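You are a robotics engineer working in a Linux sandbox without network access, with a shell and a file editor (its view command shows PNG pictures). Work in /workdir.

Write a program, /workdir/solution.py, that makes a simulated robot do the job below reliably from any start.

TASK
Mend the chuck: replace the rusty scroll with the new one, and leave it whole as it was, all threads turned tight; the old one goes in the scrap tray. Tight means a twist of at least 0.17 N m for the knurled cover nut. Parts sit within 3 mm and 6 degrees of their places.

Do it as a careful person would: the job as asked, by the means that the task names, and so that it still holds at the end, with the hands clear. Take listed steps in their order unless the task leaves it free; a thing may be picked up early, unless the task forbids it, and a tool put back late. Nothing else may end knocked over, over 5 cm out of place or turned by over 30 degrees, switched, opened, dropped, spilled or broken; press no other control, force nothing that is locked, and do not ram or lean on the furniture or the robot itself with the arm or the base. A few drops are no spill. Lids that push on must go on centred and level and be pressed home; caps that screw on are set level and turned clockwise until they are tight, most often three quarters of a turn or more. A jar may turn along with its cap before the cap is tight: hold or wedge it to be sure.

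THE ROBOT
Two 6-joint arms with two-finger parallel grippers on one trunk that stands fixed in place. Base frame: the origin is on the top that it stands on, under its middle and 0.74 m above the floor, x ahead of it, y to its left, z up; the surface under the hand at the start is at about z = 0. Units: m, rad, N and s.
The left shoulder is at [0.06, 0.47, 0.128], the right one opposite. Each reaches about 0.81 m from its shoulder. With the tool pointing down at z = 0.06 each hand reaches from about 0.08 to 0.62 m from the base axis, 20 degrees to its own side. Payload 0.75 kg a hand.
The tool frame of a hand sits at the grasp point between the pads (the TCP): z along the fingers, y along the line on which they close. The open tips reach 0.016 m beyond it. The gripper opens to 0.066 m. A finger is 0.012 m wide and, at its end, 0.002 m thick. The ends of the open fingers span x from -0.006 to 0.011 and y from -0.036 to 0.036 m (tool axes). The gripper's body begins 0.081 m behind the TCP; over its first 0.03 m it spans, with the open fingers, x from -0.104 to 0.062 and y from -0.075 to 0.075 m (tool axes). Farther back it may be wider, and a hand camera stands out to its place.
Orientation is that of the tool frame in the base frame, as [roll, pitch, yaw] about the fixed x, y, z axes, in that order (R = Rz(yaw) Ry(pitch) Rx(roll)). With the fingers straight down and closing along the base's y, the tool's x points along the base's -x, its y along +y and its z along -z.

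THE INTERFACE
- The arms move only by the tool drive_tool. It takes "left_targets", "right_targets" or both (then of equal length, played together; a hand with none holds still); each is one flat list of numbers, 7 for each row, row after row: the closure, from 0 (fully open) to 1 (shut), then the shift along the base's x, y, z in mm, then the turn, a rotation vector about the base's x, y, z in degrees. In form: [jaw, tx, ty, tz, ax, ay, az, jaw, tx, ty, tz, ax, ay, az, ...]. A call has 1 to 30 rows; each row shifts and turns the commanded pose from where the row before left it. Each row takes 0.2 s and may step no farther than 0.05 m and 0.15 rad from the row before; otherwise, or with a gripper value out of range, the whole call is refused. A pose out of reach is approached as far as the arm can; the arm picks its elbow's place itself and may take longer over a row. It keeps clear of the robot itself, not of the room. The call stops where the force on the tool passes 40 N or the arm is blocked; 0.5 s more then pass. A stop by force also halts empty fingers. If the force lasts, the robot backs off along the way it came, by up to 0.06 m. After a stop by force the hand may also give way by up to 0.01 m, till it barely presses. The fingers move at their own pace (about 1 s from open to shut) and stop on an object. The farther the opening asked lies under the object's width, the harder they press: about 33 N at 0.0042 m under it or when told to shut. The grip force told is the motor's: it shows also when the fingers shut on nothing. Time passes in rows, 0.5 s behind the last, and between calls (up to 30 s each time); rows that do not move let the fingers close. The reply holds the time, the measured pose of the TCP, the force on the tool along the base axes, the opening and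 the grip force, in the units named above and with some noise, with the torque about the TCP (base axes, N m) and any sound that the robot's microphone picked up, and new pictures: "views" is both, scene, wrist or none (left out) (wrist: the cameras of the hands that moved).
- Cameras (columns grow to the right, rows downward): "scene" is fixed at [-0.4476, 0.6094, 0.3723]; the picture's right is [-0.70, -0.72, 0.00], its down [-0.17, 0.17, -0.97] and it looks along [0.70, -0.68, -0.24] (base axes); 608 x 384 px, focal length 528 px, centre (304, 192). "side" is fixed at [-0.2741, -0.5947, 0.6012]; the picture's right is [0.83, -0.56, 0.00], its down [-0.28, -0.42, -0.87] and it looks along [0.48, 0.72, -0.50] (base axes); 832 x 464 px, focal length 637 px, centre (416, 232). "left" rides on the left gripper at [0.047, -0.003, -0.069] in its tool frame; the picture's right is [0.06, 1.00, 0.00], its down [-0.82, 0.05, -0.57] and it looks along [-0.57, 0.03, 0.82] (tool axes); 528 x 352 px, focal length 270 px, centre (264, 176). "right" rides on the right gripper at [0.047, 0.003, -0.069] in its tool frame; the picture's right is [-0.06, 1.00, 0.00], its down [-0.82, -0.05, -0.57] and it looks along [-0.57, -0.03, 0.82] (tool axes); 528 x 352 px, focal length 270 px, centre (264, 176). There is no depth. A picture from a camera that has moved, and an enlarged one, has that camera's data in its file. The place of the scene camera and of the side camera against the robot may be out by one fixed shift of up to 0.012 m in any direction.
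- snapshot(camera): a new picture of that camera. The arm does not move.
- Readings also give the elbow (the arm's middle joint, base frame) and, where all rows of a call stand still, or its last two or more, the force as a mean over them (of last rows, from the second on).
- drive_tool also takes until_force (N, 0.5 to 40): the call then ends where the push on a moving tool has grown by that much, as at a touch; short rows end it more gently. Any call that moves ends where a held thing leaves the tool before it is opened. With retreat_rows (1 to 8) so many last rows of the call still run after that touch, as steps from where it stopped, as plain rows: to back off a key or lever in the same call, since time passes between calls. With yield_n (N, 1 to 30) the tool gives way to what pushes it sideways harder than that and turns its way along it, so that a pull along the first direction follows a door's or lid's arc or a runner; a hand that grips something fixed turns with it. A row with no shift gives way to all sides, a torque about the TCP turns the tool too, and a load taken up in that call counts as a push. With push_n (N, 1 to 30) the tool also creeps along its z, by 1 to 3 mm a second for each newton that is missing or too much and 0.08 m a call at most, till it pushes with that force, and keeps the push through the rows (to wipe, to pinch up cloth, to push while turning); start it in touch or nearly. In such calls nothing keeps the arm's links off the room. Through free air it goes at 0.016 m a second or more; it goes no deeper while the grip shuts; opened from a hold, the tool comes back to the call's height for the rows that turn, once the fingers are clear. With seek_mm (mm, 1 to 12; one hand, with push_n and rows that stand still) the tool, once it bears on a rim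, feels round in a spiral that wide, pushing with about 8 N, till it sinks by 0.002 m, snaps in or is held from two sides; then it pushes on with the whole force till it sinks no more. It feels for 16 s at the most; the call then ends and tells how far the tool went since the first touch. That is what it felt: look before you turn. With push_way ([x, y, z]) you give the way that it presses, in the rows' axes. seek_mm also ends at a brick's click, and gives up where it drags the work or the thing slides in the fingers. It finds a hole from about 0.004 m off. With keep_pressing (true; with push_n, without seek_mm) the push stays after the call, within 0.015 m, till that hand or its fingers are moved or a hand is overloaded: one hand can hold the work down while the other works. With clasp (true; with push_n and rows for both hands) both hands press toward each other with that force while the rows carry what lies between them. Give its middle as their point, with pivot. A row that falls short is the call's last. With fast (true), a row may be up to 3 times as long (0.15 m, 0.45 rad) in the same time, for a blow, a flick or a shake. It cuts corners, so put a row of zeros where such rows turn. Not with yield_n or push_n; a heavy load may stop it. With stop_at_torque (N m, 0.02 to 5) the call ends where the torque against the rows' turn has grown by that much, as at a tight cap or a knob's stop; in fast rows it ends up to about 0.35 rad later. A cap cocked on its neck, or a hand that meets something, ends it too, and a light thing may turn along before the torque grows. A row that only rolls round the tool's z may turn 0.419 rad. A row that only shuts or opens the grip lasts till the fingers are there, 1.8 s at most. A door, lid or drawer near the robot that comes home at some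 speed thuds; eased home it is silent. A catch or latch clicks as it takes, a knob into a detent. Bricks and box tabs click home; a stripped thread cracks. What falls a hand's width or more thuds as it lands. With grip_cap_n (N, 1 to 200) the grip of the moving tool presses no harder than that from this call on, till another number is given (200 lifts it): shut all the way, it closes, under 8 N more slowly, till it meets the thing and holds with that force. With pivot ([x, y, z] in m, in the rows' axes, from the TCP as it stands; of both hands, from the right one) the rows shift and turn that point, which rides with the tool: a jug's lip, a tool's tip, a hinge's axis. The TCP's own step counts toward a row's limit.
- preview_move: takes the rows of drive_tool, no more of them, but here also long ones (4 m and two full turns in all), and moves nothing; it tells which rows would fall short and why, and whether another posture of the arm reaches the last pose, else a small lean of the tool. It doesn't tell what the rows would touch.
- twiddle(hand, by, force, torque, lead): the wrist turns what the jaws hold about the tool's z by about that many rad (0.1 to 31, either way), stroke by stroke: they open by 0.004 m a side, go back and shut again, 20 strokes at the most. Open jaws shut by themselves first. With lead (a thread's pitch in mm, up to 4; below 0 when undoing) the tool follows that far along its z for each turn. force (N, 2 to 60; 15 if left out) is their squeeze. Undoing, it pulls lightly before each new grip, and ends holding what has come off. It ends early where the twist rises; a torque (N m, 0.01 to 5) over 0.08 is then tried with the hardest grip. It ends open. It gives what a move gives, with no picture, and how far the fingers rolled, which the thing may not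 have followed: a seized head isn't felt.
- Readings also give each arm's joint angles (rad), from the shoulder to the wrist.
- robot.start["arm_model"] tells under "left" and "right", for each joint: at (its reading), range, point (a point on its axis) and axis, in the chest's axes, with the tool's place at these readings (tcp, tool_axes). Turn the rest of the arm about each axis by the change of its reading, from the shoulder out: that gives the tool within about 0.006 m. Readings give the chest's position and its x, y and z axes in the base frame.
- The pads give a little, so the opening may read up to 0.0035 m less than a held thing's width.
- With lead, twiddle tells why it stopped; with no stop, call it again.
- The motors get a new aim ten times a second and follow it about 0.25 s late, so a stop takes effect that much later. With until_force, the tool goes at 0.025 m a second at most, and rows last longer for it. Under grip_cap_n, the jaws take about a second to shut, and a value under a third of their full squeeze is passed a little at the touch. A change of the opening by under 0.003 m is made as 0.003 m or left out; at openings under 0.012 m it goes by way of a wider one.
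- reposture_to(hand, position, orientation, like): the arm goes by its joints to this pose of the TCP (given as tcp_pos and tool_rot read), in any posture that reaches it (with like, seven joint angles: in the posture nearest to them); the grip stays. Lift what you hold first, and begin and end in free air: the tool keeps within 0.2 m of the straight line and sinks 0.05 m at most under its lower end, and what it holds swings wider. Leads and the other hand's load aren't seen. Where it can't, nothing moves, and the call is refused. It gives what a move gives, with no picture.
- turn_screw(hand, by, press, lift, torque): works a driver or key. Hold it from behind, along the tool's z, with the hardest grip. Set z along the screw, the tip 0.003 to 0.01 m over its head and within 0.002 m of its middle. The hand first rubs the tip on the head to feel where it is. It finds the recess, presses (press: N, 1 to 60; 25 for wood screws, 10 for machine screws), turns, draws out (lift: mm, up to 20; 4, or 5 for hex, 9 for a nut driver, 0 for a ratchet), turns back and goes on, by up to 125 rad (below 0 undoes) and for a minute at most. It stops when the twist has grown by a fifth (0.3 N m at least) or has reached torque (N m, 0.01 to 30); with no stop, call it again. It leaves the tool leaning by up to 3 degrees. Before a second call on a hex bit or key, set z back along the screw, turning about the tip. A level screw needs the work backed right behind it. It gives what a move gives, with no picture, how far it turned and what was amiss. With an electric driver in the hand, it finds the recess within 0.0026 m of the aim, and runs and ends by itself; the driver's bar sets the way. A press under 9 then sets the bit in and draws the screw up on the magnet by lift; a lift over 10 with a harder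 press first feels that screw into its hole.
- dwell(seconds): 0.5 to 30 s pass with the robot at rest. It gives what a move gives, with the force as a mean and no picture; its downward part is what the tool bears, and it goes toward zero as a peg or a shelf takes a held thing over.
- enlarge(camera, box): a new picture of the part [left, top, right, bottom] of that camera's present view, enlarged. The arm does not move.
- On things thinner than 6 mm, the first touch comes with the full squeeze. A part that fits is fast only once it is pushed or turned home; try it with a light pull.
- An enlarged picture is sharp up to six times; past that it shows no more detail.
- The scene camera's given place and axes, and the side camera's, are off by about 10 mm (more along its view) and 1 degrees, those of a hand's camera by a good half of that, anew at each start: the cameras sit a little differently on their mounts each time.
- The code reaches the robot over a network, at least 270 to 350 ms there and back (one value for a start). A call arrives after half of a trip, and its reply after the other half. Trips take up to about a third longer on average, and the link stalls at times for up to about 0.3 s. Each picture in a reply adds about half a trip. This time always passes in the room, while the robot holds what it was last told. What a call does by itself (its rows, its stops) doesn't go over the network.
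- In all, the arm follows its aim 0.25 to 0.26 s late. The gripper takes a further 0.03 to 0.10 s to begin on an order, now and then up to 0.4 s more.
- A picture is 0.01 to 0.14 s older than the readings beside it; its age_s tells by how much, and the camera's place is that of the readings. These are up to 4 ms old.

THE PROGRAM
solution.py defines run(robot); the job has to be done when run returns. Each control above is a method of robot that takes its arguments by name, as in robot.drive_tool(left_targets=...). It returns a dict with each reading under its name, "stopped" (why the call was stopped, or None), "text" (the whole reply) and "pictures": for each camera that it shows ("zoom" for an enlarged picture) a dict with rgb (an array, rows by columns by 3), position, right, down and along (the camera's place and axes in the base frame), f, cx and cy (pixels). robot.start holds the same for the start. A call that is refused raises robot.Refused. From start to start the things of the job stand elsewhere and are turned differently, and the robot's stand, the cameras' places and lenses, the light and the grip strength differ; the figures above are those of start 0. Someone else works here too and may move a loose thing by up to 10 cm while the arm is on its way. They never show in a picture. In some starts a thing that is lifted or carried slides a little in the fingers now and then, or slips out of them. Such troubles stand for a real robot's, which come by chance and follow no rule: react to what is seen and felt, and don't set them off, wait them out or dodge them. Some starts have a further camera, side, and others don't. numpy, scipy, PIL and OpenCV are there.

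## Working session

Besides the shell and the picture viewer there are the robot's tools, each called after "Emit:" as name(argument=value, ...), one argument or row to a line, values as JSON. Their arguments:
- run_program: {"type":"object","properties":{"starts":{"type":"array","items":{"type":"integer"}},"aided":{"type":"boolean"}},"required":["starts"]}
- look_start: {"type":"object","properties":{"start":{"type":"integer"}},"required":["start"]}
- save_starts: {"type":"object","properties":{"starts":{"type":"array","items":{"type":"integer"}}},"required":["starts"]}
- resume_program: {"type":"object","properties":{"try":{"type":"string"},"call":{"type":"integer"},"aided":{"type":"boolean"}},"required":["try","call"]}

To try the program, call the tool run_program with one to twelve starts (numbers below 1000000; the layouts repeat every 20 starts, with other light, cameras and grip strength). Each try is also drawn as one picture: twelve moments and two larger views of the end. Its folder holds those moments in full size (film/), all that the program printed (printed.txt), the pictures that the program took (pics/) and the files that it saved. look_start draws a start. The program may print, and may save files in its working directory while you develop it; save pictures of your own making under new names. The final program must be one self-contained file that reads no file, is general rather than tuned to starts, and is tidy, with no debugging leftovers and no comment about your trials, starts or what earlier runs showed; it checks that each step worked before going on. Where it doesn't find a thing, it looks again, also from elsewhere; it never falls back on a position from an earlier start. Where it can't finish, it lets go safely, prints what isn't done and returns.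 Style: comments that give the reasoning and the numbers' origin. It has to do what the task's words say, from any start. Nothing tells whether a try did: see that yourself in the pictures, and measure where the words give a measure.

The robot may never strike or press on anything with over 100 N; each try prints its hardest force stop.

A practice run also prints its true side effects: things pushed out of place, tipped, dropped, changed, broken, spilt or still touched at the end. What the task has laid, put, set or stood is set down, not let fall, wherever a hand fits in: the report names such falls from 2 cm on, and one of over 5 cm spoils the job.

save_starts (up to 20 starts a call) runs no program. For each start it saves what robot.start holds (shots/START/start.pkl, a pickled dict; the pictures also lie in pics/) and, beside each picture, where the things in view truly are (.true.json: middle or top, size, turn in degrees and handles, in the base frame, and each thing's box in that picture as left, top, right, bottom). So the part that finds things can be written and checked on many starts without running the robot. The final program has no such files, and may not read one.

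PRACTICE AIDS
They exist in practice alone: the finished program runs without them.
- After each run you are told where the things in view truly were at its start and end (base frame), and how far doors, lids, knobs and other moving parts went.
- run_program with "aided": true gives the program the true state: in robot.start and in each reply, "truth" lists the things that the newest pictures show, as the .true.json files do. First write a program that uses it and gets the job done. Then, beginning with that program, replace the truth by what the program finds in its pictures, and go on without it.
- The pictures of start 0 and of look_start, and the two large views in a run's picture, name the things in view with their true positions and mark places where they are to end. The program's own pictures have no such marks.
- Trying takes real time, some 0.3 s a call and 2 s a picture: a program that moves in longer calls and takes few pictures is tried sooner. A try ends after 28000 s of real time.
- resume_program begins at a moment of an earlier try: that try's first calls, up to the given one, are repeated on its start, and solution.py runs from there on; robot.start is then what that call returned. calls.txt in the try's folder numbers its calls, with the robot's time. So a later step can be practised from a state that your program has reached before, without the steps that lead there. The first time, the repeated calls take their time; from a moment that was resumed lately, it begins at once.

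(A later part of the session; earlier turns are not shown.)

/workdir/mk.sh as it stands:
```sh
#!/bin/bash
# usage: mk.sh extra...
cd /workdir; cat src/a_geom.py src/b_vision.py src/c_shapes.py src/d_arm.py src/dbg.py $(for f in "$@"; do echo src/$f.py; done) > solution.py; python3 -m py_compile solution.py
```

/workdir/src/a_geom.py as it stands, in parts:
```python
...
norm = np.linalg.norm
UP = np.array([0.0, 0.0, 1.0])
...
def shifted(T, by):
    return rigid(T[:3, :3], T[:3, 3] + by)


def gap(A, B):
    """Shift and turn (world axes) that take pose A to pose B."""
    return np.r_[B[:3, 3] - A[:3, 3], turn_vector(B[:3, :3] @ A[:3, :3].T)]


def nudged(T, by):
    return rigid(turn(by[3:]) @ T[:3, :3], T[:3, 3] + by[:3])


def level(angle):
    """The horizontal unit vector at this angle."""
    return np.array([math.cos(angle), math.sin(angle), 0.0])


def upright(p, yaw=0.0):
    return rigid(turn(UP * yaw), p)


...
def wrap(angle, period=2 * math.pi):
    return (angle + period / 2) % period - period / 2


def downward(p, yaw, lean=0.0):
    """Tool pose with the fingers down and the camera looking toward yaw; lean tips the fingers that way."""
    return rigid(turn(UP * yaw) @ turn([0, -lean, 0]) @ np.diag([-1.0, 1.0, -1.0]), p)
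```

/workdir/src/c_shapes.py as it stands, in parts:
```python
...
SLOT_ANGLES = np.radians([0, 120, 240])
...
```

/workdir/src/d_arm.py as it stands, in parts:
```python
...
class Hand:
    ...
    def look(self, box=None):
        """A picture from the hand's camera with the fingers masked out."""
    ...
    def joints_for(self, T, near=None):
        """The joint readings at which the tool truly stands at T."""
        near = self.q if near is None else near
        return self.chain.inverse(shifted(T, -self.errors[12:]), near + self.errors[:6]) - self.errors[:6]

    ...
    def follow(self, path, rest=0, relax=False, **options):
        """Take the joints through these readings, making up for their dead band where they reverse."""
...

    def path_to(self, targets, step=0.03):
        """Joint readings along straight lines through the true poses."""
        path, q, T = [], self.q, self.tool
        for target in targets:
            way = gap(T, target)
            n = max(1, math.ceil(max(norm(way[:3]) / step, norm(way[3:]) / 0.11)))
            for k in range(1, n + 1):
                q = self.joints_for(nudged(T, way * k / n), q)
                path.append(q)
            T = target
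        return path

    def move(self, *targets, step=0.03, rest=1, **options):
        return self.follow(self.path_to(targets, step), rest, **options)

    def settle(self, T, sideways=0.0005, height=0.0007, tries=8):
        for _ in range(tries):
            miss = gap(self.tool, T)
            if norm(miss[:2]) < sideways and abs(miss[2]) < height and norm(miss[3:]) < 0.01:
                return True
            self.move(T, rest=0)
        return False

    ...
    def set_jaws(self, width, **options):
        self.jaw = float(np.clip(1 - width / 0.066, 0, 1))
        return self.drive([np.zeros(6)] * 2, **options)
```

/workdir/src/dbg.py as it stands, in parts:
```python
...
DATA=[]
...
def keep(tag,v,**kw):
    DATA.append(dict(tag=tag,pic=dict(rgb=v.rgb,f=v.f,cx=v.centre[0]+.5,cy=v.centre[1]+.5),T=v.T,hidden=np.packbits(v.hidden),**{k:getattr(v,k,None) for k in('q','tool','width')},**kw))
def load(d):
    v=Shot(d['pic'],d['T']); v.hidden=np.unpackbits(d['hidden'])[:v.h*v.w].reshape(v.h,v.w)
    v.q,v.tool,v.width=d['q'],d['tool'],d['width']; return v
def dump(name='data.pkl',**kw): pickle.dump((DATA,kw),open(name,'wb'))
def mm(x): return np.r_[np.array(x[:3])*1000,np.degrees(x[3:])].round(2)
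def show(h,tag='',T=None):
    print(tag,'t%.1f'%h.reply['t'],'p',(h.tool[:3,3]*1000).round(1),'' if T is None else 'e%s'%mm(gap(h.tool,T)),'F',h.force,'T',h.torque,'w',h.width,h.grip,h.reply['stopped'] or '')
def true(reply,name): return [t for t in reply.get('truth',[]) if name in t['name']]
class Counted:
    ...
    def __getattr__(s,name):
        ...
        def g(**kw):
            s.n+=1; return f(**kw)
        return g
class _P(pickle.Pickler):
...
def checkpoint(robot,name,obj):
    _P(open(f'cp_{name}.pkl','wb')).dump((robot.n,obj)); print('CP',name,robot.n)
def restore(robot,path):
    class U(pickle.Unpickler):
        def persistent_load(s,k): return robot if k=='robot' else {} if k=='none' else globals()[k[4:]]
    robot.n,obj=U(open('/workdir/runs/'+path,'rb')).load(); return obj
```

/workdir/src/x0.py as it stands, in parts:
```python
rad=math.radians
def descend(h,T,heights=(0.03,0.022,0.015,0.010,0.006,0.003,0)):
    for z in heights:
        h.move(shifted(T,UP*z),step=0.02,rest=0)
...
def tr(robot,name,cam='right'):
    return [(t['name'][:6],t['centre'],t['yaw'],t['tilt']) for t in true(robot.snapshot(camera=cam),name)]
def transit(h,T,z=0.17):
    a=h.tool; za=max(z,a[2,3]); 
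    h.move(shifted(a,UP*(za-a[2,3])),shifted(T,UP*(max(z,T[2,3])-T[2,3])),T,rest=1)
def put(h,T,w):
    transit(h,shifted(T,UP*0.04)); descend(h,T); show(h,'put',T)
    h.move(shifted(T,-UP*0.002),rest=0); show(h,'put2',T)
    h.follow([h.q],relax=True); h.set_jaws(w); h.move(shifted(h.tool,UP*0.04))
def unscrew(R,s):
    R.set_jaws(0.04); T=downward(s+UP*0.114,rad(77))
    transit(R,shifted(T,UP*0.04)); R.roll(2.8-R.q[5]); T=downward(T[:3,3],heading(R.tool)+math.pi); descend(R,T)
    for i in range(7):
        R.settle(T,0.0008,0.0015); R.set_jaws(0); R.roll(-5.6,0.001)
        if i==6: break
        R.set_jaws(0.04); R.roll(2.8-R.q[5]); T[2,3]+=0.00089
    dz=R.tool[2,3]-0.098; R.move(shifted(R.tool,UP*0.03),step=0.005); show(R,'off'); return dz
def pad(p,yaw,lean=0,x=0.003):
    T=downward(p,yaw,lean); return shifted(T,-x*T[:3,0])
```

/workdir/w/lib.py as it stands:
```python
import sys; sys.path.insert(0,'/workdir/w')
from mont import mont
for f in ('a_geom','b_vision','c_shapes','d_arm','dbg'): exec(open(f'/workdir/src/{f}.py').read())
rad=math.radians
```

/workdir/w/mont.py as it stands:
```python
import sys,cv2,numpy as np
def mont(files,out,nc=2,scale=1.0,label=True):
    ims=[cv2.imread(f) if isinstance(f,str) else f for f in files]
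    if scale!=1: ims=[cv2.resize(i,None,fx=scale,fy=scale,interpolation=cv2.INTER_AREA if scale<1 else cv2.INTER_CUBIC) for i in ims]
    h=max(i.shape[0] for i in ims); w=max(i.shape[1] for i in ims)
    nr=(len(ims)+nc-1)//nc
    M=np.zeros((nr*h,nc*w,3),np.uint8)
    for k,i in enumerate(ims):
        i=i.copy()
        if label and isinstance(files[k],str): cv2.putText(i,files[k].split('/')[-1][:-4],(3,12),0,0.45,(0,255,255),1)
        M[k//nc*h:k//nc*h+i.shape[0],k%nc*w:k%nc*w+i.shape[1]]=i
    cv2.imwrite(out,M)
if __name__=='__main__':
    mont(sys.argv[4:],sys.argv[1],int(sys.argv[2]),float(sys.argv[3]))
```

Emit:
resume_program(
  try="014_start0",
  call=111,
  aided=true,
)

```text
start 0: the program crashed; ended at 558 s after 233 calls; force stops 0; side effects: sc nut0 on the floor; picture: runs/015_start0/film.png
truly, at the start (base frame, m): new scroll middle [0.262, -0.243, 0.016], turned 164.0 degrees; green back cover middle [0.17, 0.0, 0.1], turned -90.0 degrees; bevel pinion middle [0.226, 0.0, 0.077], turned 89.0 degrees; bevel pinion middle [0.142, 0.049, 0.077], turned -150.0 degrees; bevel pinion middle [0.142, -0.049, 0.077], turned 151.0 degrees; knurled cover nut middle [0.198, -0.048, 0.1], turned -90.0 degrees; knurled cover nut middle [0.198, 0.048, 0.1], turned -90.0 degrees; knurled cover nut middle [0.114, 0.0, 0.1], turned -90.0 degrees; scrap top [0.2, 0.28, 0.004], turned -90.0 degrees; leaflet middle [0.44, -0.061, 0.133], turned -91.0 degrees; scrap tray middle [0.2, 0.28, 0.016], turned -90.0 degrees
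truly, at the end (base frame, m): new scroll middle [0.262, -0.243, 0.016], turned 164.0 degrees; green back cover middle [0.334, -0.42, 0.012], turned -119.0 degrees; bevel pinion middle [0.226, 0.0, 0.077], turned 89.0 degrees; bevel pinion middle [0.142, 0.049, 0.077], turned -150.0 degrees; bevel pinion middle [0.143, -0.048, 0.077], turned 150.0 degrees; knurled cover nut middle [0.547, -0.788, -0.728], turned 125.0 degrees; knurled cover nut middle [0.029, -0.192, 0.012], turned 132.0 degrees; knurled cover nut middle [0.051, -0.034, 0.008], turned -30.0 degrees; rusty scroll middle [0.17, 0.0, 0.071], turned -90.0 degrees; scrap top [0.2, 0.28, 0.004], turned -90.0 degrees; scrap tray middle [0.2, 0.28, 0.016], turned -90.0 degrees; leaflet middle [0.44, -0.061, 0.133], turned -91.0 degrees; box of nitrile gloves middle [0.53, 0.48, 0.033], turned -85.0 degrees
.0226 32.7 
put2 t465.8 p [107.5 -45.5 159.2] e[  12.5  -104.46 -136.31   -1.04    1.78   43.82] F [1.7 9.3 1.1] T [-0.08  0.07  0.01] w 0.0226 33.3 
[('knurle', [0.547, -0.788, -0.728], 125.0, 90), ('knurle', [0.029, -0.192, 0.012], 132.0, 90), ('knurle', [0.051, -0.034, 0.008], -30.0, 0)]
CP nuts 290
cover t501.7 p [171.8   2.2 112.8] e[-0.33  0.37 -0.85  0.07  0.1  -0.38] F [ 1.2  3.6 -2.1] T [ 0.11 -0.04  0.11] w 0.0655 0.0 
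grip t503.9 p [171.3   2.8 113.1] e[ 0.21 -0.23 -1.12 -0.15 -0.04 -0.1 ] F [ 1.41  3.37 -0.57] T [ 0.22 -0.04  0.  ] w 0.041 32.5 
lift t505.4 p [171.4   2.7 114.1] e[ 0.1  -0.14  1.91 -0.14 -0.06 -0.08] F [-0.6 -0.2 -3.6] T [ 0.28 -0.15 -0.1 ] w 0.041 33.3 
lift t506.5 p [171.2   2.9 117.6] e[ 0.25 -0.33  2.37  0.09  0.19 -0.01] F [-1.2  0.7 -9.2] T [ 0.28 -0.11 -0.25] w 0.041 32.5 
lift t507.5 p [171.4   2.9 123.3] e[ 0.06 -0.28  1.73  0.26 -0.21 -0.01] F [  0.5   2.9 -10.2] T [ 0.32 -0.2  -0.27] w 0.041 33.2 
lift t508.5 p [171.5  -0.6 127.2] e[-0.01  3.17  4.84  1.06 -0.15  0.01] F [ 1.3  2.9 -8.2] T [0.13 0.04 0.03] w 0.041 32.8 
lift t509.6 p [172.    0.4 140.4] e[-0.54  2.19  1.6   1.07 -0.1   0.01] F [ 0.5  1.6 -8.5] T [0.11 0.   0.06] w 0.041 33.1 
lift t510.6 p [171.9   2.  163.2] e[-0.42  0.59 -1.17 -0.1   0.04  0.04] F [ 1.   1.3 -9.3] T [ 0.07 -0.03 -0.11] w 0.041 33.3 
[('green ', [0.17, -0.001, 0.151], -90.0, 0), ('knurle', [0.547, -0.788, -0.728], 125.0, 90), ('knurle', [0.029, -0.192, 0.012], 132.0, 90), ('knurle', [0.051, -0.034, 0.008], -30.0, 0)]
put t524.3 p [ 333.5 -418.9   24.4] e[-0.87  0.42 -0.4  -0.02  0.37 -0.1 ] F [ 0.5 -0.9  1.1] T [0.09 0.25 0.03] w 0.041 33.8 
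put2 t525.3 p [ 334.2 -418.4   23.3] e[-1.57 -0.1   0.68 -0.1   0.57 -0.11] F [-0.6 -1.8  8.3] T [0.21 0.44 0.03] w 0.041 32.8 
[('green ', [0.334, -0.42, 0.012], -119.0, 0), ('knurle', [0.547, -0.788, -0.728], 125.0, 90), ('knurle', [0.029, -0.192, 0.012], 132.0, 90), ('knurle', [0.051, -0.034, 0.008], -30.0, 0)]
Traceback (most recent call last):
  File "solution.py", line 601, in run
    print(tr(robot,''))
          ~~^^^^^^^^^^
  File "solution.py", line 563, in tr
    return [(t['name'][:6],t['centre'],t['yaw'],t['tilt']) for t in true(robot.snapshot(camera=cam),name)]
                           ~^^^^^^^^^^
KeyError: 'centre'
```

```bash
cd /workdir; head -14 runs/015_start0/printed.txt | cut -c1-220; ls runs/015_start0/pics | grep png; python3 -c "
import json;print(json.load(open('runs/015_start0/pics/'+sorted(__import__('os').listdir('runs/015_start0/pics'))[0])).keys())"; wc -l runs/015_start0/calls.txt; sed -n '1p;110,114p' runs/015_start0/calls.txt;  python3 - <<'EOF'
import pickle
LOG,am,cp=pickle.load(open('runs/012_start0/log.pkl','rb')); print(am['right']['range'])
EOF
```

```text
put t191.3 p [125.2 -80.  158.4] e[ -95.18  -70.01 -138.42   -1.27    1.61   47.09] F [2.3 6.9 0.7] T [-0.07  0.02 -0.03] w 0.023 33.6 
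put2 t192.3 p [121.8 -80.9 156. ] e[ -91.8   -69.05 -135.96   -1.24    1.91   46.47] F [ 1.5  7.  -0.2] T [-0.08  0.01  0.  ] w 0.023 32.8 
off t321.4 p [197.6  49.4 150.8]  F [ -3.3 -10.3  -3.2] T [ 0.07 -0.09 -0.08] w 0.0226 33.0 
put t331.6 p [149.2  -9.3 159.1] e[ -74.15 -140.67 -137.38   -0.26    1.08   49.11] F [ 2.9 10.3  0.5] T [-0.05  0.05 -0.01] w 0.0226 32.6 
put2 t332.6 p [147.1 -10.6 156.3] e[ -72.12 -139.39 -134.53   -0.36    1.19   48.79] F [ 3.  10.6  0.6] T [-0.09  0.06 -0.04] w 0.0226 33.1 
off t454.6 p [114.4   1.1 146.8]  F [ 0.5  2.7 -4.2] T [ 0.09 -0.04 -0.01] w 0.0226 32.2 
put t464.7 p [108.6 -44.1 161.2] e[  11.37 -105.87 -138.34   -0.65    1.49   44.22] F [1.6 9.  0.4] T [-0.08  0.08  0.08] w 0.0226 32.7 
put2 t465.8 p [107.5 -45.5 159.2] e[  12.5  -104.46 -136.31   -1.04    1.78   43.82] F [1.7 9.3 1.1] T [-0.08  0.07  0.01] w 0.0226 33.3 
[('knurle', [0.547, -0.788, -0.728], 125.0, 90), ('knurle', [0.029, -0.192, 0.012], 132.0, 90), ('knurle', [0.051, -0.034, 0.008], -30.0, 0)]
CP nuts 290
cover t501.7 p [171.8   2.2 112.8] e[-0.33  0.37 -0.85  0.07  0.1  -0.38] F [ 1.2  3.6 -2.1] T [ 0.11 -0.04  0.11] w 0.0655 0.0 
grip t503.9 p [171.3   2.8 113.1] e[ 0.21 -0.23 -1.12 -0.15 -0.04 -0.1 ] F [ 1.41  3.37 -0.57] T [ 0.22 -0.04  0.  ] w 0.041 32.5 
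lift t505.4 p [171.4   2.7 114.1] e[ 0.1  -0.14  1.91 -0.14 -0.06 -0.08] F [-0.6 -0.2 -3.6] T [ 0.28 -0.15 -0.1 ] w 0.041 33.3 
lift t506.5 p [171.2   2.9 117.6] e[ 0.25 -0.33  2.37  0.09  0.19 -0.01] F [-1.2  0.7 -9.2] T [ 0.28 -0.11 -0.25] w 0.041 32.5 
135_right.png
150_right.png
226_right.png
227_zoom.png
241_right.png
308_right.png
309_zoom.png
323_right.png
324_right.png
327_right.png
329_right.png
332_right.png
349_right.png
351_right.png
359_right.png
360_right.png
373_right.png
374_right.png
376_right.png
379_right.png
381_right.png
383_right.png
385_right.png
387_right.png
388_right.png
dict_keys(['position', 'right', 'down', 'along', 'f', 'cx', 'cy', 'age_s'])
344 runs/015_start0/calls.txt
1 2.8 s drive_tool
110 181.5 s drive_tool
111 181.8 s snapshot
112 183.8 s drive_tool
113 184.9 s drive_tool
114 186.0 s drive_tool
[[-3.05433, 3.05433], [-1.81514, 1.22173], [0.0, 0.0], [0.03491, 3.10669], [-3.05433, 3.05433], [-1.8326, 2.19911], [-3.05433, 3.05433]]
```

View /workdir/runs/015_start0/film.png

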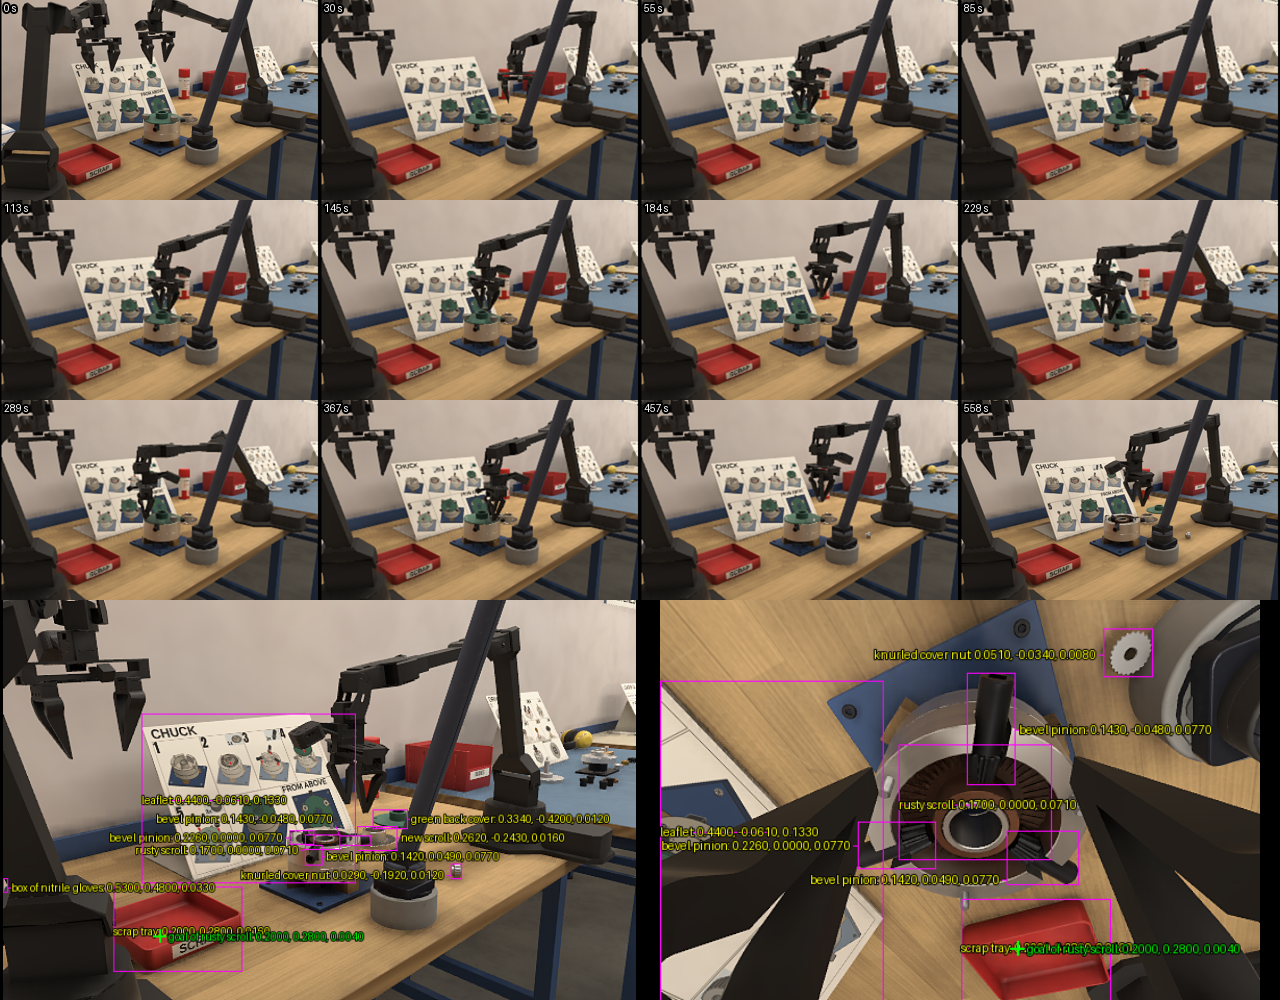

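```bash
cd /workdir && python3 - <<'EOF'
s=open('src/d_arm.py').read()
i=s.index('    def path_to(self'); j=s.index('    def move(self')
s=s[:i]+'''    def path_to(self, targets, step=0.03):
        """Joint readings along straight lines through the true poses, the last joint kept within its range."""
        path, q, T = [], self.q, self.tool
        for target in targets:
            M = T[:3, :3].T @ target[:3, :3]
            T = T @ upright([0, 0, 0], math.atan2(M[1, 0] - M[0, 1], M[0, 0] + M[1, 1]))
            way = gap(T, target)
            roll, change = q[5], self.joints_for(target, q)[5]
            change = np.clip(wrap(change), *self.chain.limits[5] * 0.99) - roll
            n = max(1, math.ceil(max(norm(way[:3]) / step, norm(way[3:]) / 0.11, abs(change) / 0.13)))
            for k in range(1, n + 1):
                q = self.joints_for(nudged(T, way * k / n), q)
                path.append(np.r_[q[:5], roll + change * k / n])
            q, T = path[-1], target
        return path

'''+s[j:]
open('src/d_arm.py','w').write(s)
s=open('src/x0.py').read()
s=s.replace("show(h,'put',T)\n","show(h,'put',T); assert norm(gap(h.tool,T)[:3])<0.006\n").replace("for t in true(robot.snapshot(camera=cam),name)]","for t in true(robot.snapshot(camera=cam),name) if 'centre' in t]")
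open('src/x0.py','w').write(s)
EOF
./mk.sh x0 x4
```

```text
(no output)
```

Emit:
resume_program(
  try="014_start0",
  call=111,
  aided=true,
)

```text
start 0: the program ran to its end; ended at 585 s after 235 calls; force stops 0; side effects: none; picture: runs/016_start0/film.png
truly, at the start (base frame, m): new scroll middle [0.262, -0.243, 0.016], turned 164.0 degrees; green back cover middle [0.17, 0.0, 0.1], turned -90.0 degrees; bevel pinion middle [0.226, 0.0, 0.077], turned 89.0 degrees; bevel pinion middle [0.142, 0.049, 0.077], turned -150.0 degrees; bevel pinion middle [0.142, -0.049, 0.077], turned 151.0 degrees; knurled cover nut middle [0.198, -0.048, 0.1], turned -90.0 degrees; knurled cover nut middle [0.198, 0.048, 0.1], turned -90.0 degrees; knurled cover nut middle [0.114, 0.0, 0.1], turned -90.0 degrees; scrap top [0.2, 0.28, 0.004], turned -90.0 degrees; leaflet middle [0.44, -0.061, 0.133], turned -91.0 degrees; scrap tray middle [0.2, 0.28, 0.016], turned -90.0 degrees
truly, at the end (base frame, m): new scroll middle [0.262, -0.243, 0.016], turned 164.0 degrees; green back cover middle [0.333, -0.42, 0.012], turned -117.0 degrees; bevel pinion middle [0.226, 0.0, 0.077], turned 89.0 degrees; bevel pinion middle [0.142, 0.049, 0.077], turned -150.0 degrees; bevel pinion middle [0.142, -0.049, 0.077], turned 151.0 degrees; knurled cover nut middle [0.031, -0.152, 0.008], turned 67.0 degrees; knurled cover nut middle [0.076, -0.15, 0.008], turned 62.0 degrees; knurled cover nut middle [0.121, -0.149, 0.008], turned 47.0 degrees; rusty scroll middle [0.17, 0.0, 0.071], turned -90.0 degrees; scrap top [0.2, 0.28, 0.004], turned -90.0 degrees; scrap tray middle [0.2, 0.28, 0.016], turned -90.0 degrees; leaflet middle [0.44, -0.061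, 0.133], turned -91.0 degrees; box of nitrile gloves middle [0.53, 0.48, 0.033], turned -85.0 degrees
08  0.07  0.02] w 0.0226 33.4 
put2 t492.0 p [ 120.3 -148.7   22.4] e[-0.34 -1.25 -0.51 -0.4   0.23 -0.17] F [ 0.2 -0.5 12.9] T [-0.25  0.04  0.08] w 0.0226 33.2 
[('knurle', [0.031, -0.152, 0.008], 67.0, 0), ('knurle', [0.076, -0.15, 0.008], 62.0, 0), ('knurle', [0.121, -0.149, 0.008], 47.0, 0)]
CP nuts 292
cover t530.0 p [172.    3.1 115. ] e[-0.46 -0.52 -2.96 -0.16 -0.05  0.15] F [-1.1 -0.9 -2. ] T [-0.11  0.   -0.08] w 0.0655 0.0 
grip t532.1 p [172.    3.3 115.3] e[-0.5  -0.74 -3.26 -0.18  0.01  0.13] F [ 0.22 -1.45 -0.73] T [-0.05  0.2   0.1 ] w 0.041 33.4 
lift t533.7 p [172.    3.4 115.3] e[-0.51 -0.85  0.71 -0.21  0.02  0.13] F [ 1.3  4.5 -0.3] T [-0.09  0.21 -0.07] w 0.041 33.0 
lift t534.7 p [171.7   2.6 115. ] e[-0.16  0.02  5.04  0.05 -0.05  0.13] F [-0.4  0.7 -6.2] T [ 0.26 -0.07 -0.16] w 0.041 33.0 
lift t535.7 p [171.4   2.7 124. ] e[ 0.07 -0.07  0.97  0.39 -0.08  0.12] F [ 0.3  1.2 -8.9] T [ 0.22 -0.12 -0.25] w 0.041 33.1 
lift t536.8 p [171.1   2.4 127. ] e[ 0.37  0.24  4.96  0.58 -0.16 -0.02] F [ 1.6  3.8 -6.7] T [ 0.22  0.05 -0.18] w 0.041 33.3 
lift t537.8 p [170.3   0.1 142.2] e[ 1.23  2.54 -0.22  0.87 -0.23 -0.19] F [ 1.1  1.3 -8.8] T [0.09 0.01 0.  ] w 0.041 32.4 
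lift t538.9 p [171.4   1.4 163.7] e[ 0.1   1.21 -1.7   0.25  0.06 -0.16] F [ 1.1  3.  -8.3] T [0.09 0.05 0.08] w 0.041 32.8 
[('green ', [0.169, -0.002, 0.149], -90.0, 1), ('knurle', [0.031, -0.152, 0.008], 67.0, 0), ('knurle', [0.076, -0.15, 0.008], 62.0, 0), ('knurle', [0.121, -0.149, 0.008], 47.0, 0)]
put t552.4 p [ 333.4 -418.5   28. ] e[-0.76 -0.02 -4.03  0.15  0.15  0.1 ] F [-3.3 -1.6 18.8] T [ 0.21  0.52 -0.01] w 0.041 32.7 
put2 t553.4 p [ 334.3 -418.3   26.2] e[-1.66 -0.25 -2.2  -0.01  0.71  0.09] F [-6.5 -0.8 24.9] T [0.1  0.45 0.06] w 0.041 32.9 
[('green ', [0.333, -0.42, 0.012], -117.0, 0), ('knurle', [0.031, -0.152, 0.008], 67.0, 0), ('knurle', [0.076, -0.15, 0.008], 62.0, 0), ('knurle', [0.121, -0.149, 0.008], 47.0, 0)]
[('new sc', [0.262, -0.243, 0.016], 164.0, 0), ('green ', [0.333, -0.42, 0.012], -117.0, 0), ('bevel ', [0.226, 0.0, 0.077], 89.0, 90), ('bevel ', [0.142, 0.049, 0.077], -150.0, 90), ('bevel ', [0.142, -0.049, 0.077], 151.0, 90), ('knurle', [0.031, -0.152, 0.008], 67.0, 0), ('knurle', [0.076, -0.15, 0.008], 62.0, 0), ('knurle', [0.121, -0.149, 0.008], 47.0, 0), ('rusty ', [0.17, 0.0, 0.071], -90.0, 0), ('scrap ', [0.2, 0.28, 0.016], -90.0, 0), ('leafle', [0.44, -0.061, 0.133], -91.0, 0), ('box of', [0.53, 0.48, 0.033], -85.0, 0)]
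CP open 346
```

```bash
cd /workdir; head -10 runs/016_start0/printed.txt | cut -c1-220; cat > w/v.py <<'EOF'
exec(open('/workdir/w/lib.py').read())
import re
D,kw=pickle.load(open(f'/workdir/runs/{sys.argv[1]}/data.pkl','rb'))
sel=[d for i,d in enumerate(D) if re.fullmatch(sys.argv[2],d['tag']) or str(i) in sys.argv[2].split(',')]
print([(i,d['tag']) for i,d in enumerate(D)])
mont([np.ascontiguousarray(d['pic']['rgb'][...,::-1]) for d in sel],'/workdir/w/a.png',int(sys.argv[3]),float(sys.argv[4]))
EOF
python3 w/v.py 016_start0 open 2 1.4
```

```text
put t200.8 p [  30.4 -150.7   19.7] e[-0.44  0.69  0.26 -0.01  0.11  0.17] F [0.6 0.  5.2] T [-0.04  0.04  0.05] w 0.023 33.0 
put2 t201.8 p [  30.4 -150.7   19.6] e[-0.43  0.7   0.42 -0.06  0.1   0.17] F [ 0.8 -2.2 14.7] T [-0.22  0.    0.04] w 0.023 33.1 
off t330.8 p [198.4  48.8 152.9]  F [-3.3 -9.7 -3.5] T [ 0.05 -0.06 -0.05] w 0.0226 33.3 
put t350.4 p [  74.7 -148.9   27.4] e[ 0.33 -1.08 -4.38 -0.46 -0.25 -0.13] F [-1.3 -4.2 20.5] T [-0.29 -0.03  0.08] w 0.0226 32.9 
put2 t351.4 p [  74.3 -148.3   24.2] e[ 0.66 -1.65 -1.21 -0.78 -0.21  0.08] F [-0.6 -6.2 23. ] T [-0.23  0.06  0.13] w 0.023 32.3 
off t471.7 p [113.2  -0.3 144.9]  F [ 0.   1.  -4.8] T [ 0.11 -0.05  0.01] w 0.0226 32.9 
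put t490.9 p [ 120.3 -148.8   22.6] e[-0.32 -1.21 -0.7  -0.18  0.21 -0.21] F [0.5 0.5 2.4] T [-0.08  0.07  0.02] w 0.0226 33.4 
put2 t492.0 p [ 120.3 -148.7   22.4] e[-0.34 -1.25 -0.51 -0.4   0.23 -0.17] F [ 0.2 -0.5 12.9] T [-0.25  0.04  0.08] w 0.0226 33.2 
[('knurle', [0.031, -0.152, 0.008], 67.0, 0), ('knurle', [0.076, -0.15, 0.008], 62.0, 0), ('knurle', [0.121, -0.149, 0.008], 47.0, 0)]
CP nuts 292
[(0, 'nut_table'), (1, 'nut_held'), (2, 'nut_held_z'), (3, 'nut_table'), (4, 'nut_held'), (5, 'nut_held_z'), (6, 'nut_table'), (7, 'nonuts'), (8, 'nonuts'), (9, 'nonuts'), (10, 'cover_pre'), (11, 'cover_grip'), (12, 'cover_held'), (13, 'cover_table'), (14, 'open'), (15, 'open'), (16, 'open'), (17, 'open'), (18, 'open'), (19, 'open')]
```

View /workdir/w/a.png

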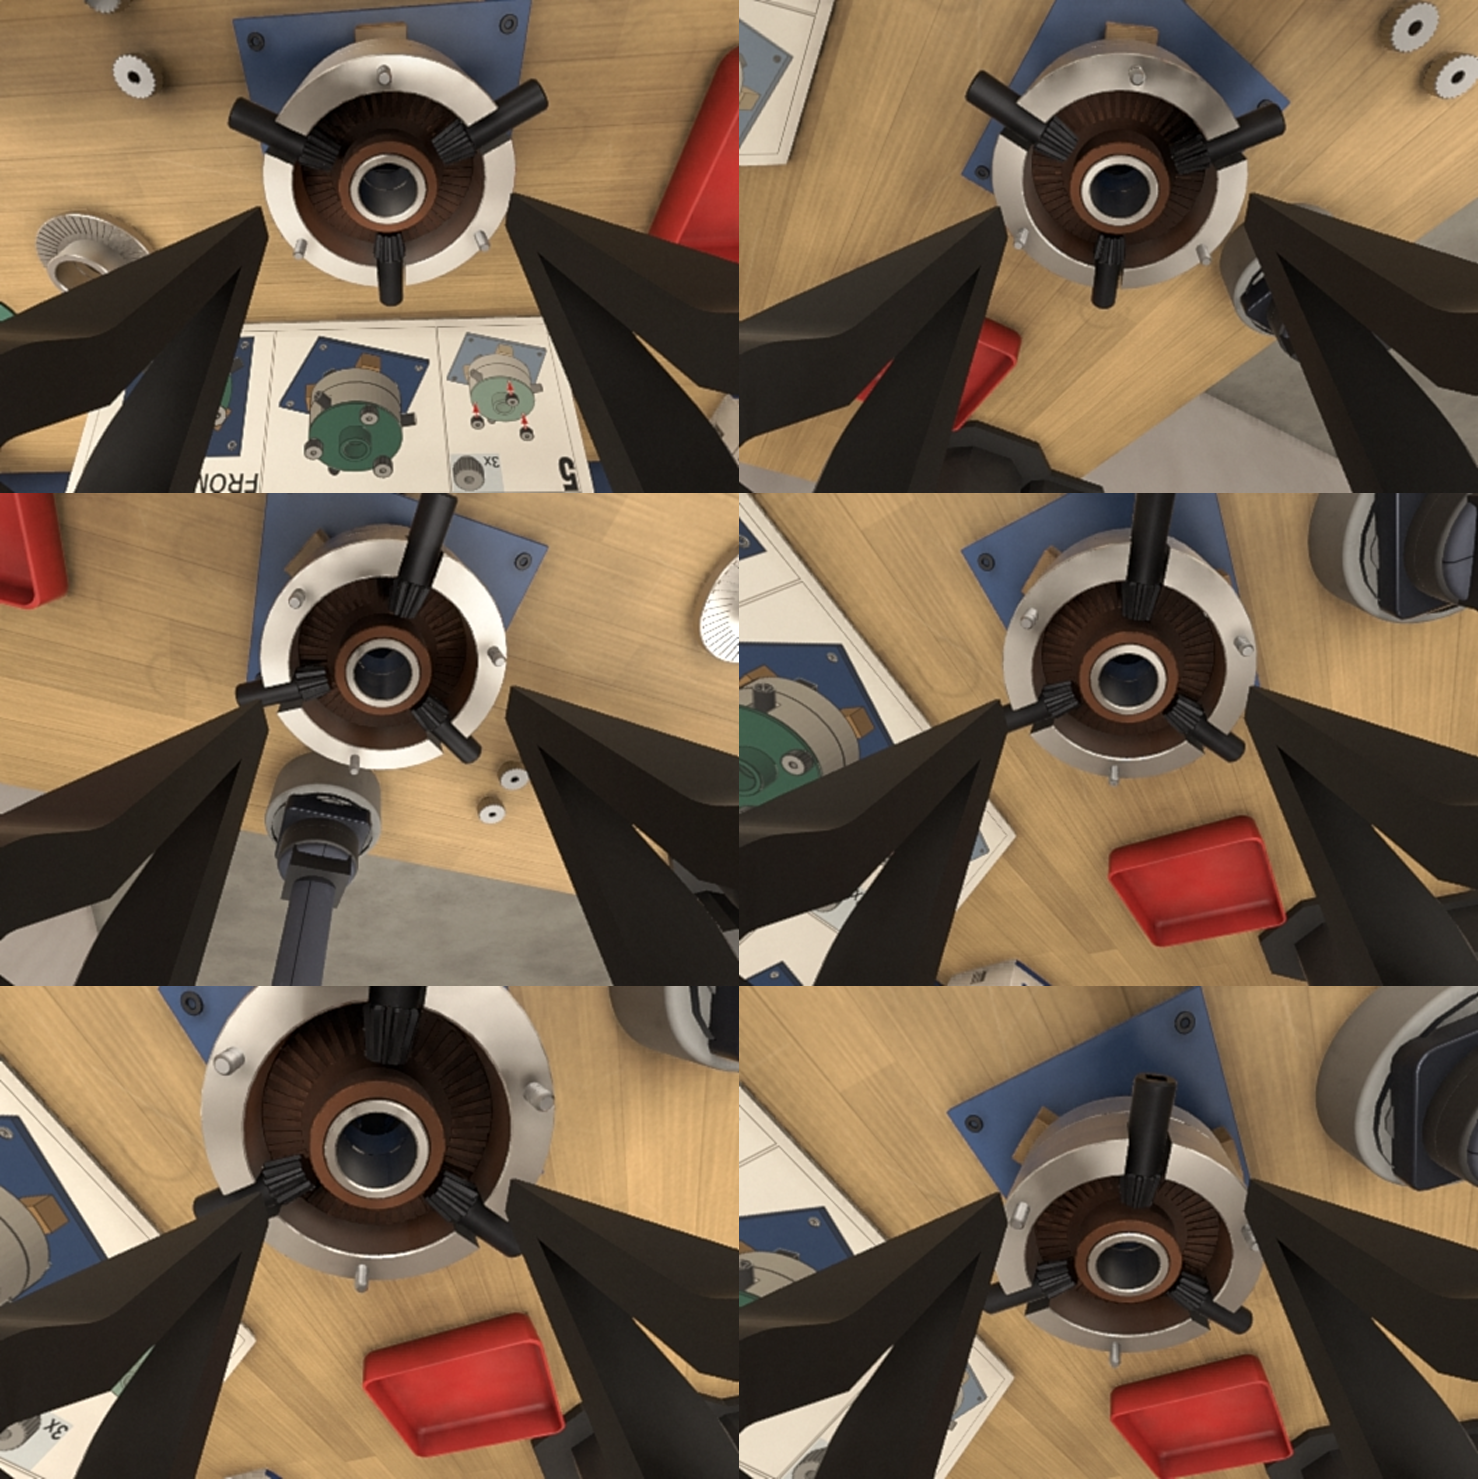

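```bash
cd /workdir && python3 - <<'EOF'
s=open('src/dbg.py').read()
s=s.replace("            s.n+=1; return f(**kw)\n","""            s.n+=1; r=f(**kw); CALLS.append((name,kw,{k:v for k,v in r.items() if k not in('pictures','text','truth')})); return r
""").replace("DATA=[]","DATA=[]; CALLS=[]").replace("pickle.dump((DATA,kw),","pickle.dump((DATA,dict(kw,calls=CALLS)),")
open('src/dbg.py','w').write(s)
s=open('src/x0.py').read()
i=s.index('def put('); j=s.index('def unscrew')
s=s[:i]+'''def lower(h,T,tag=''):
    h.move(shifted(T,UP*0.03),step=0.02,rest=0); F=[]
    for z in (0.022,0.016,0.011,0.007,0.004,0.002,0,-0.002,-0.004):
        h.move(shifted(T,UP*z),step=0.02,rest=0); F.append(h.force[2])
        if z<0.008 and F[-1]>np.median(F[:3])+7: break
    show(h,'lower '+tag+str(np.round(F)),T)
def put(h,T,w):
    transit(h,shifted(T,UP*0.04)); lower(h,T); assert norm(gap(h.tool,T)[:3])<0.008
    h.follow([h.q],relax=True); h.set_jaws(w); h.move(shifted(h.tool,UP*0.04))
def lift(h,zs=(0.003,0.007,0.012,0.018,0.026,0.035,0.05)):
    T=h.tool; E=[]
    for z in zs:
        h.move(shifted(T,UP*z),rest=0); E.append(np.r_[mm(gap(h.tool,shifted(T,UP*z)))[:3],h.force[2]].round(1).tolist())
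    print('lift',E)
'''+s[j:]
open('src/x0.py','w').write(s)
EOF
cat > src/x5.py <<'EOF'
def run(robot):
    robot=Counted(robot); R,L,C=restore(robot,'016_start0/cp_open.pkl'); c=C[:3,3]
    for k,spot in enumerate(([0.0,-0.24,0],[0.07,-0.24,0],[0.14,-0.26,0])):
        a=SLOT_ANGLES[k]; R.set_jaws(0.034)
        T=pad(c+0.0745*level(a)+UP*0.088,a+math.pi); transit(R,shifted(T,UP*0.04),0.15); keep('pin_hover',R.look())
        descend(R,T); R.settle(T,0.0007,0.0012); show(R,'pin',T); keep('pin_pre',R.look())
        R.set_jaws(0); show(R,'grip',T); lift(R); keep('pin_held',R.look()); print(tr(robot,'pinion'))
        P=pad(np.array(spot)+UP*0.020,rad(90),rad(-2)); transit(R,shifted(P,UP*0.06)); keep('pin_held',R.look())
        put(R,P,0.034); keep('pin_table',R.look()); print(tr(robot,'pinion'))
    R.set_jaws(0.066)
    for yaw,z,back in ((0,.19,.03),(130,.17,.02),(70,.14,0.0)):
        transit(R,downward(c-back*level(rad(yaw))+UP*z,rad(yaw)),0.15); keep('scroll_in',R.look())
    checkpoint(robot,'pins',(R,L,C))
    T=pad(c+UP*0.088,rad(60)); transit(R,shifted(T,UP*0.04),0.14); descend(R,T); R.settle(T,0.0007,0.0012); show(R,'scroll',T); keep('scroll_pre',R.look())
    R.set_jaws(0); show(R,'grip',T); keep('scroll_grip',R.look()); lift(R,(0.003,0.007,0.012,0.018,0.026,0.035,0.045,0.06)); keep('scroll_held',R.look()); print(tr(robot,'rusty'))
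    put(R,pad(np.array([0.22,-0.58,0.033]),rad(0)),0.066); keep('scroll_table',R.look()); print(tr(robot,'rusty'))
    for yaw,z,back in ((0,.19,.03),(130,.17,.02),(200,.15,.07),(70,.14,0.0),(60,.12,.08)):
        transit(R,downward(c-back*level(rad(yaw))+UP*z,rad(yaw)),0.15); keep('empty',R.look())
    print(tr(robot,'pinion'))
    checkpoint(robot,'empty',(R,L,C)); dump()
EOF
./mk.sh x0 x5
```

```text
(no output)
```

Emit:
resume_program(
  try="016_start0",
  call=346,
  aided=true,
)

```text
start 0: the program ran to its end; ended at 833 s after 187 calls; force stops 0; side effects: none; picture: runs/017_start0/film.png
truly, at the start (base frame, m): new scroll middle [0.262, -0.243, 0.016], turned 164.0 degrees; green back cover middle [0.17, 0.0, 0.1], turned -90.0 degrees; bevel pinion middle [0.226, 0.0, 0.077], turned 89.0 degrees; bevel pinion middle [0.142, 0.049, 0.077], turned -150.0 degrees; bevel pinion middle [0.142, -0.049, 0.077], turned 151.0 degrees; knurled cover nut middle [0.198, -0.048, 0.1], turned -90.0 degrees; knurled cover nut middle [0.198, 0.048, 0.1], turned -90.0 degrees; knurled cover nut middle [0.114, 0.0, 0.1], turned -90.0 degrees; scrap top [0.2, 0.28, 0.004], turned -90.0 degrees; leaflet middle [0.44, -0.061, 0.133], turned -91.0 degrees; scrap tray middle [0.2, 0.28, 0.016], turned -90.0 degrees
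truly, at the end (base frame, m): new scroll middle [0.262, -0.243, 0.016], turned 164.0 degrees; green back cover middle [0.333, -0.421, 0.012], turned -119.0 degrees; bevel pinion middle [0.0, -0.223, 0.009], turned 11.0 degrees; bevel pinion middle [0.071, -0.223, 0.009], turned 10.0 degrees; bevel pinion middle [0.141, -0.24, 0.009], turned 24.0 degrees; knurled cover nut middle [0.031, -0.152, 0.008], turned 67.0 degrees; knurled cover nut middle [0.076, -0.152, 0.008], turned 61.0 degrees; knurled cover nut middle [0.121, -0.149, 0.008], turned 51.0 degrees; rusty scroll middle [0.17, 0.0, 0.071], turned -90.0 degrees; scrap top [0.2, 0.28, 0.004], turned -90.0 degrees; scrap tray middle [0.2, 0.28, 0.016], turned -90.0 degrees; leaflet middle [0.44, -0.061, 0.133], turned -91.0 degrees; box of nitrile gloves middle [0.53, 0.48, 0.033], turned -85.0 degrees
0.1   0.09] F [ 0.5 -0.1 -2.9] T [ 0.09 -0.07 -0.09] w 0.0335 0.1 
grip t661.7 p [135.1  61.9  88.3] e[-0.86 -0.02 -0.3   0.    0.02  0.06] F [ 1.14  5.11 -0.76] T [-0.07  0.06 -0.07] w 0.0148 32.9 
lift [[0.0, 0.3, 2.7, -2.3], [0.3, 0.6, 0.9, -4.9], [0.4, -0.2, -0.5, -2.7], [0.8, 0.3, 0.7, -4.5], [0.6, 0.1, -0.8, -4.3], [-0.1, 0.7, -0.4, -3.2], [0.9, -0.6, -7.4, -3.9]]
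[('bevel ', [0.0, -0.223, 0.009], 11.0, 93), ('bevel ', [0.141, 0.049, 0.135], -162.0, 89), ('bevel ', [0.142, -0.049, 0.077], 151.0, 90)]
lower [ 2.  2.  2.  1.  1.  6.  8. 17.] t688.8 p [  70.2 -236.3   19.4] e[-0.19 -0.75  0.47 -0.3   0.26  0.1 ] F [ 1.3 -4.7 16.6] T [-0.08 -0.05  0.11] w 0.0144 32.7 
[('bevel ', [0.0, -0.223, 0.009], 11.0, 93), ('bevel ', [0.071, -0.223, 0.009], 10.0, 93), ('bevel ', [0.142, -0.049, 0.077], 151.0, 90)]
pin t714.5 p [134.5 -62.   88.9] e[-0.28  0.1  -0.9  -0.14  0.15 -0.09] F [-0.5 -4.   0.4] T [ 0.08  0.   -0.07] w 0.0335 0.1 
grip t716.7 p [134.1 -62.1  88.9] e[ 0.12  0.15 -0.88 -0.11  0.17 -0.24] F [-0.94 -4.13 -0.14] T [ 0.09  0.03 -0.08] w 0.0148 33.0 
lift [[0.5, 0.7, 1.8, -3.8], [0.1, 0.2, 2.8, -4.4], [0.0, -0.1, -0.3, -4.9], [0.2, 0.3, -0.3, -4.2], [0.2, 0.9, 0.3, -5.2], [0.1, -0.4, 0.2, -4.8], [0.4, 0.8, 0.0, -4.4]]
[('bevel ', [0.0, -0.223, 0.009], 11.0, 93), ('bevel ', [0.071, -0.223, 0.009], 10.0, 93), ('bevel ', [0.142, -0.049, 0.127], 157.0, 90)]
lower [ 2.  2.  2.  3.  3.  7.  8. 12.] t741.3 p [ 141.2 -255.    19.8] e[-1.18 -2.03  0.13 -0.61  0.16 -0.15] F [ 1.5  0.2 11.9] T [-0.01 -0.01  0.07] w 0.0148 33.0 
[('bevel ', [0.0, -0.223, 0.009], 11.0, 93), ('bevel ', [0.071, -0.223, 0.009], 10.0, 93), ('bevel ', [0.141, -0.24, 0.009], 24.0, 93)]
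CP pins 485
scroll t772.2 p [172.    2.6  88.1] e[-0.54 -0.01 -0.06 -0.24  0.03  0.07] F [0.1 1.4 2.7] T [-0.1   0.05 -0.03] w 0.0655 0.0 
grip t774.3 p [171.4   2.6  87.8] e[ 0.12 -0.01  0.17 -0.25 -0.07 -0.13] F [-0.26 -1.49  2.3 ] T [0.39 0.18 0.05] w 0.0495 32.9 
lift [[0.2, 0.2, 2.9, -6.3], [0.4, 0.2, 4.0, -9.4], [0.2, 0.0, 5.2, -9.3], [0.5, 1.5, -3.3, -3.2], [-0.7, 0.5, 0.6, 1.7], [1.4, 2.2, 6.2, -3.5], [0.3, -0.7, -0.6, -3.3], [0.4, 0.2, 0.8, -3.5]]
[('rusty ', [0.17, 0.0, 0.071], -90.0, 0)]
lower [3. 3. 2. 2. 2. 1. 2. 3. 3.] t801.8 p [ 222.3 -581.3   28.7] e[ 0.68  1.34  4.26  0.13 -0.26 -0.15] F [ 0.8 -0.3  3.2] T [0.11 0.08 0.06] w 0.0 20.1 
[]
[('bevel ', [0.0, -0.223, 0.009], 11.0, 93), ('bevel ', [0.071, -0.223, 0.009], 10.0, 93), ('bevel ', [0.141, -0.24, 0.009], 24.0, 93)]
CP empty 533
```

```bash
cd /workdir; head -19 runs/017_start0/printed.txt | cut -c1-230; python3 w/v.py 017_start0 0,1,2,3,4,14,18,20,21,24,25,26 3 1
```

```text
pin t600.6 p [241.4  -0.4  87.1] e[ 0.1   0.39  0.86 -0.06 -0.15  0.19] F [-0.1  0.4  0.4] T [-0.08  0.01 -0.05] w 0.0339 0.1 
grip t602.8 p [241.4  -0.5  87.4] e[ 0.07  0.45  0.63 -0.   -0.16  0.19] F [-1.54 -3.58 -0.19] T [ 0.1  -0.02 -0.02] w 0.0148 33.7 
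lift [[-0.1, 0.0, 2.9, -2.7], [0.0, -0.0, 1.9, -4.3], [0.4, -0.1, 3.8, -5.0], [1.4, 1.8, 1.7, -4.4], [0.1, 1.6, 0.8, -4.3], [-0.1, -0.0, -0.2, -2.8], [-0.4, -0.4, -0.3, -4.9]]
[('bevel ', [0.226, 0.0, 0.128], 88.0, 90), ('bevel ', [0.142, 0.049, 0.077], -150.0, 90), ('bevel ', [0.142, -0.049, 0.077], 151.0, 90)]
lower [ 2.  2.  3.  2.  2.  3.  7.  8. 16.] t630.3 p [  -1.2 -235.7   17.4] e[ 1.19 -1.27  2.48 -0.4  -0.24 -0.05] F [-0.6 -4.  15.6] T [-0.05  0.03  0.1 ] w 0.0148 32.8 
[('bevel ', [0.0, -0.223, 0.009], 11.0, 93), ('bevel ', [0.142, 0.049, 0.077], -150.0, 90), ('bevel ', [0.142, -0.049, 0.077], 151.0, 90)]
pin t659.5 p [134.6  61.8  87.4] e[-0.38  0.12  0.57  0.08 -0.1   0.09] F [ 0.5 -0.1 -2.9] T [ 0.09 -0.07 -0.09] w 0.0335 0.1 
grip t661.7 p [135.1  61.9  88.3] e[-0.86 -0.02 -0.3   0.    0.02  0.06] F [ 1.14  5.11 -0.76] T [-0.07  0.06 -0.07] w 0.0148 32.9 
lift [[0.0, 0.3, 2.7, -2.3], [0.3, 0.6, 0.9, -4.9], [0.4, -0.2, -0.5, -2.7], [0.8, 0.3, 0.7, -4.5], [0.6, 0.1, -0.8, -4.3], [-0.1, 0.7, -0.4, -3.2], [0.9, -0.6, -7.4, -3.9]]
[('bevel ', [0.0, -0.223, 0.009], 11.0, 93), ('bevel ', [0.141, 0.049, 0.135], -162.0, 89), ('bevel ', [0.142, -0.049, 0.077], 151.0, 90)]
lower [ 2.  2.  2.  1.  1.  6.  8. 17.] t688.8 p [  70.2 -236.3   19.4] e[-0.19 -0.75  0.47 -0.3   0.26  0.1 ] F [ 1.3 -4.7 16.6] T [-0.08 -0.05  0.11] w 0.0144 32.7 
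[('bevel ', [0.0, -0.223, 0.009], 11.0, 93), ('bevel ', [0.071, -0.223, 0.009], 10.0, 93), ('bevel ', [0.142, -0.049, 0.077], 151.0, 90)]
pin t714.5 p [134.5 -62.   88.9] e[-0.28  0.1  -0.9  -0.14  0.15 -0.09] F [-0.5 -4.   0.4] T [ 0.08  0.   -0.07] w 0.0335 0.1 
grip t716.7 p [134.1 -62.1  88.9] e[ 0.12  0.15 -0.88 -0.11  0.17 -0.24] F [-0.94 -4.13 -0.14] T [ 0.09  0.03 -0.08] w 0.0148 33.0 
lift [[0.5, 0.7, 1.8, -3.8], [0.1, 0.2, 2.8, -4.4], [0.0, -0.1, -0.3, -4.9], [0.2, 0.3, -0.3, -4.2], [0.2, 0.9, 0.3, -5.2], [0.1, -0.4, 0.2, -4.8], [0.4, 0.8, 0.0, -4.4]]
[('bevel ', [0.0, -0.223, 0.009], 11.0, 93), ('bevel ', [0.071, -0.223, 0.009], 10.0, 93), ('bevel ', [0.142, -0.049, 0.127], 157.0, 90)]
lower [ 2.  2.  2.  3.  3.  7.  8. 12.] t741.3 p [ 141.2 -255.    19.8] e[-1.18 -2.03  0.13 -0.61  0.16 -0.15] F [ 1.5  0.2 11.9] T [-0.01 -0.01  0.07] w 0.0148 33.0 
[('bevel ', [0.0, -0.223, 0.009], 11.0, 93), ('bevel ', [0.071, -0.223, 0.009], 10.0, 93), ('bevel ', [0.141, -0.24, 0.009], 24.0, 93)]
CP pins 485
[(0, 'pin_hover'), (1, 'pin_pre'), (2, 'pin_held'), (3, 'pin_held'), (4, 'pin_table'), (5, 'pin_hover'), (6, 'pin_pre'), (7, 'pin_held'), (8, 'pin_held'), (9, 'pin_table'), (10, 'pin_hover'), (11, 'pin_pre'), (12, 'pin_held'), (13, 'pin_held'), (14, 'pin_table'), (15, 'scroll_in'), (16, 'scroll_in'), (17, 'scroll_in'), (18, 'scroll_pre'), (19, 'scroll_grip'), (20, 'scroll_held'), (21, 'scroll_table'), (22, 'empty'), (23, 'empty'), (24, 'empty'), (25, 'empty'), (26, 'empty')]
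```

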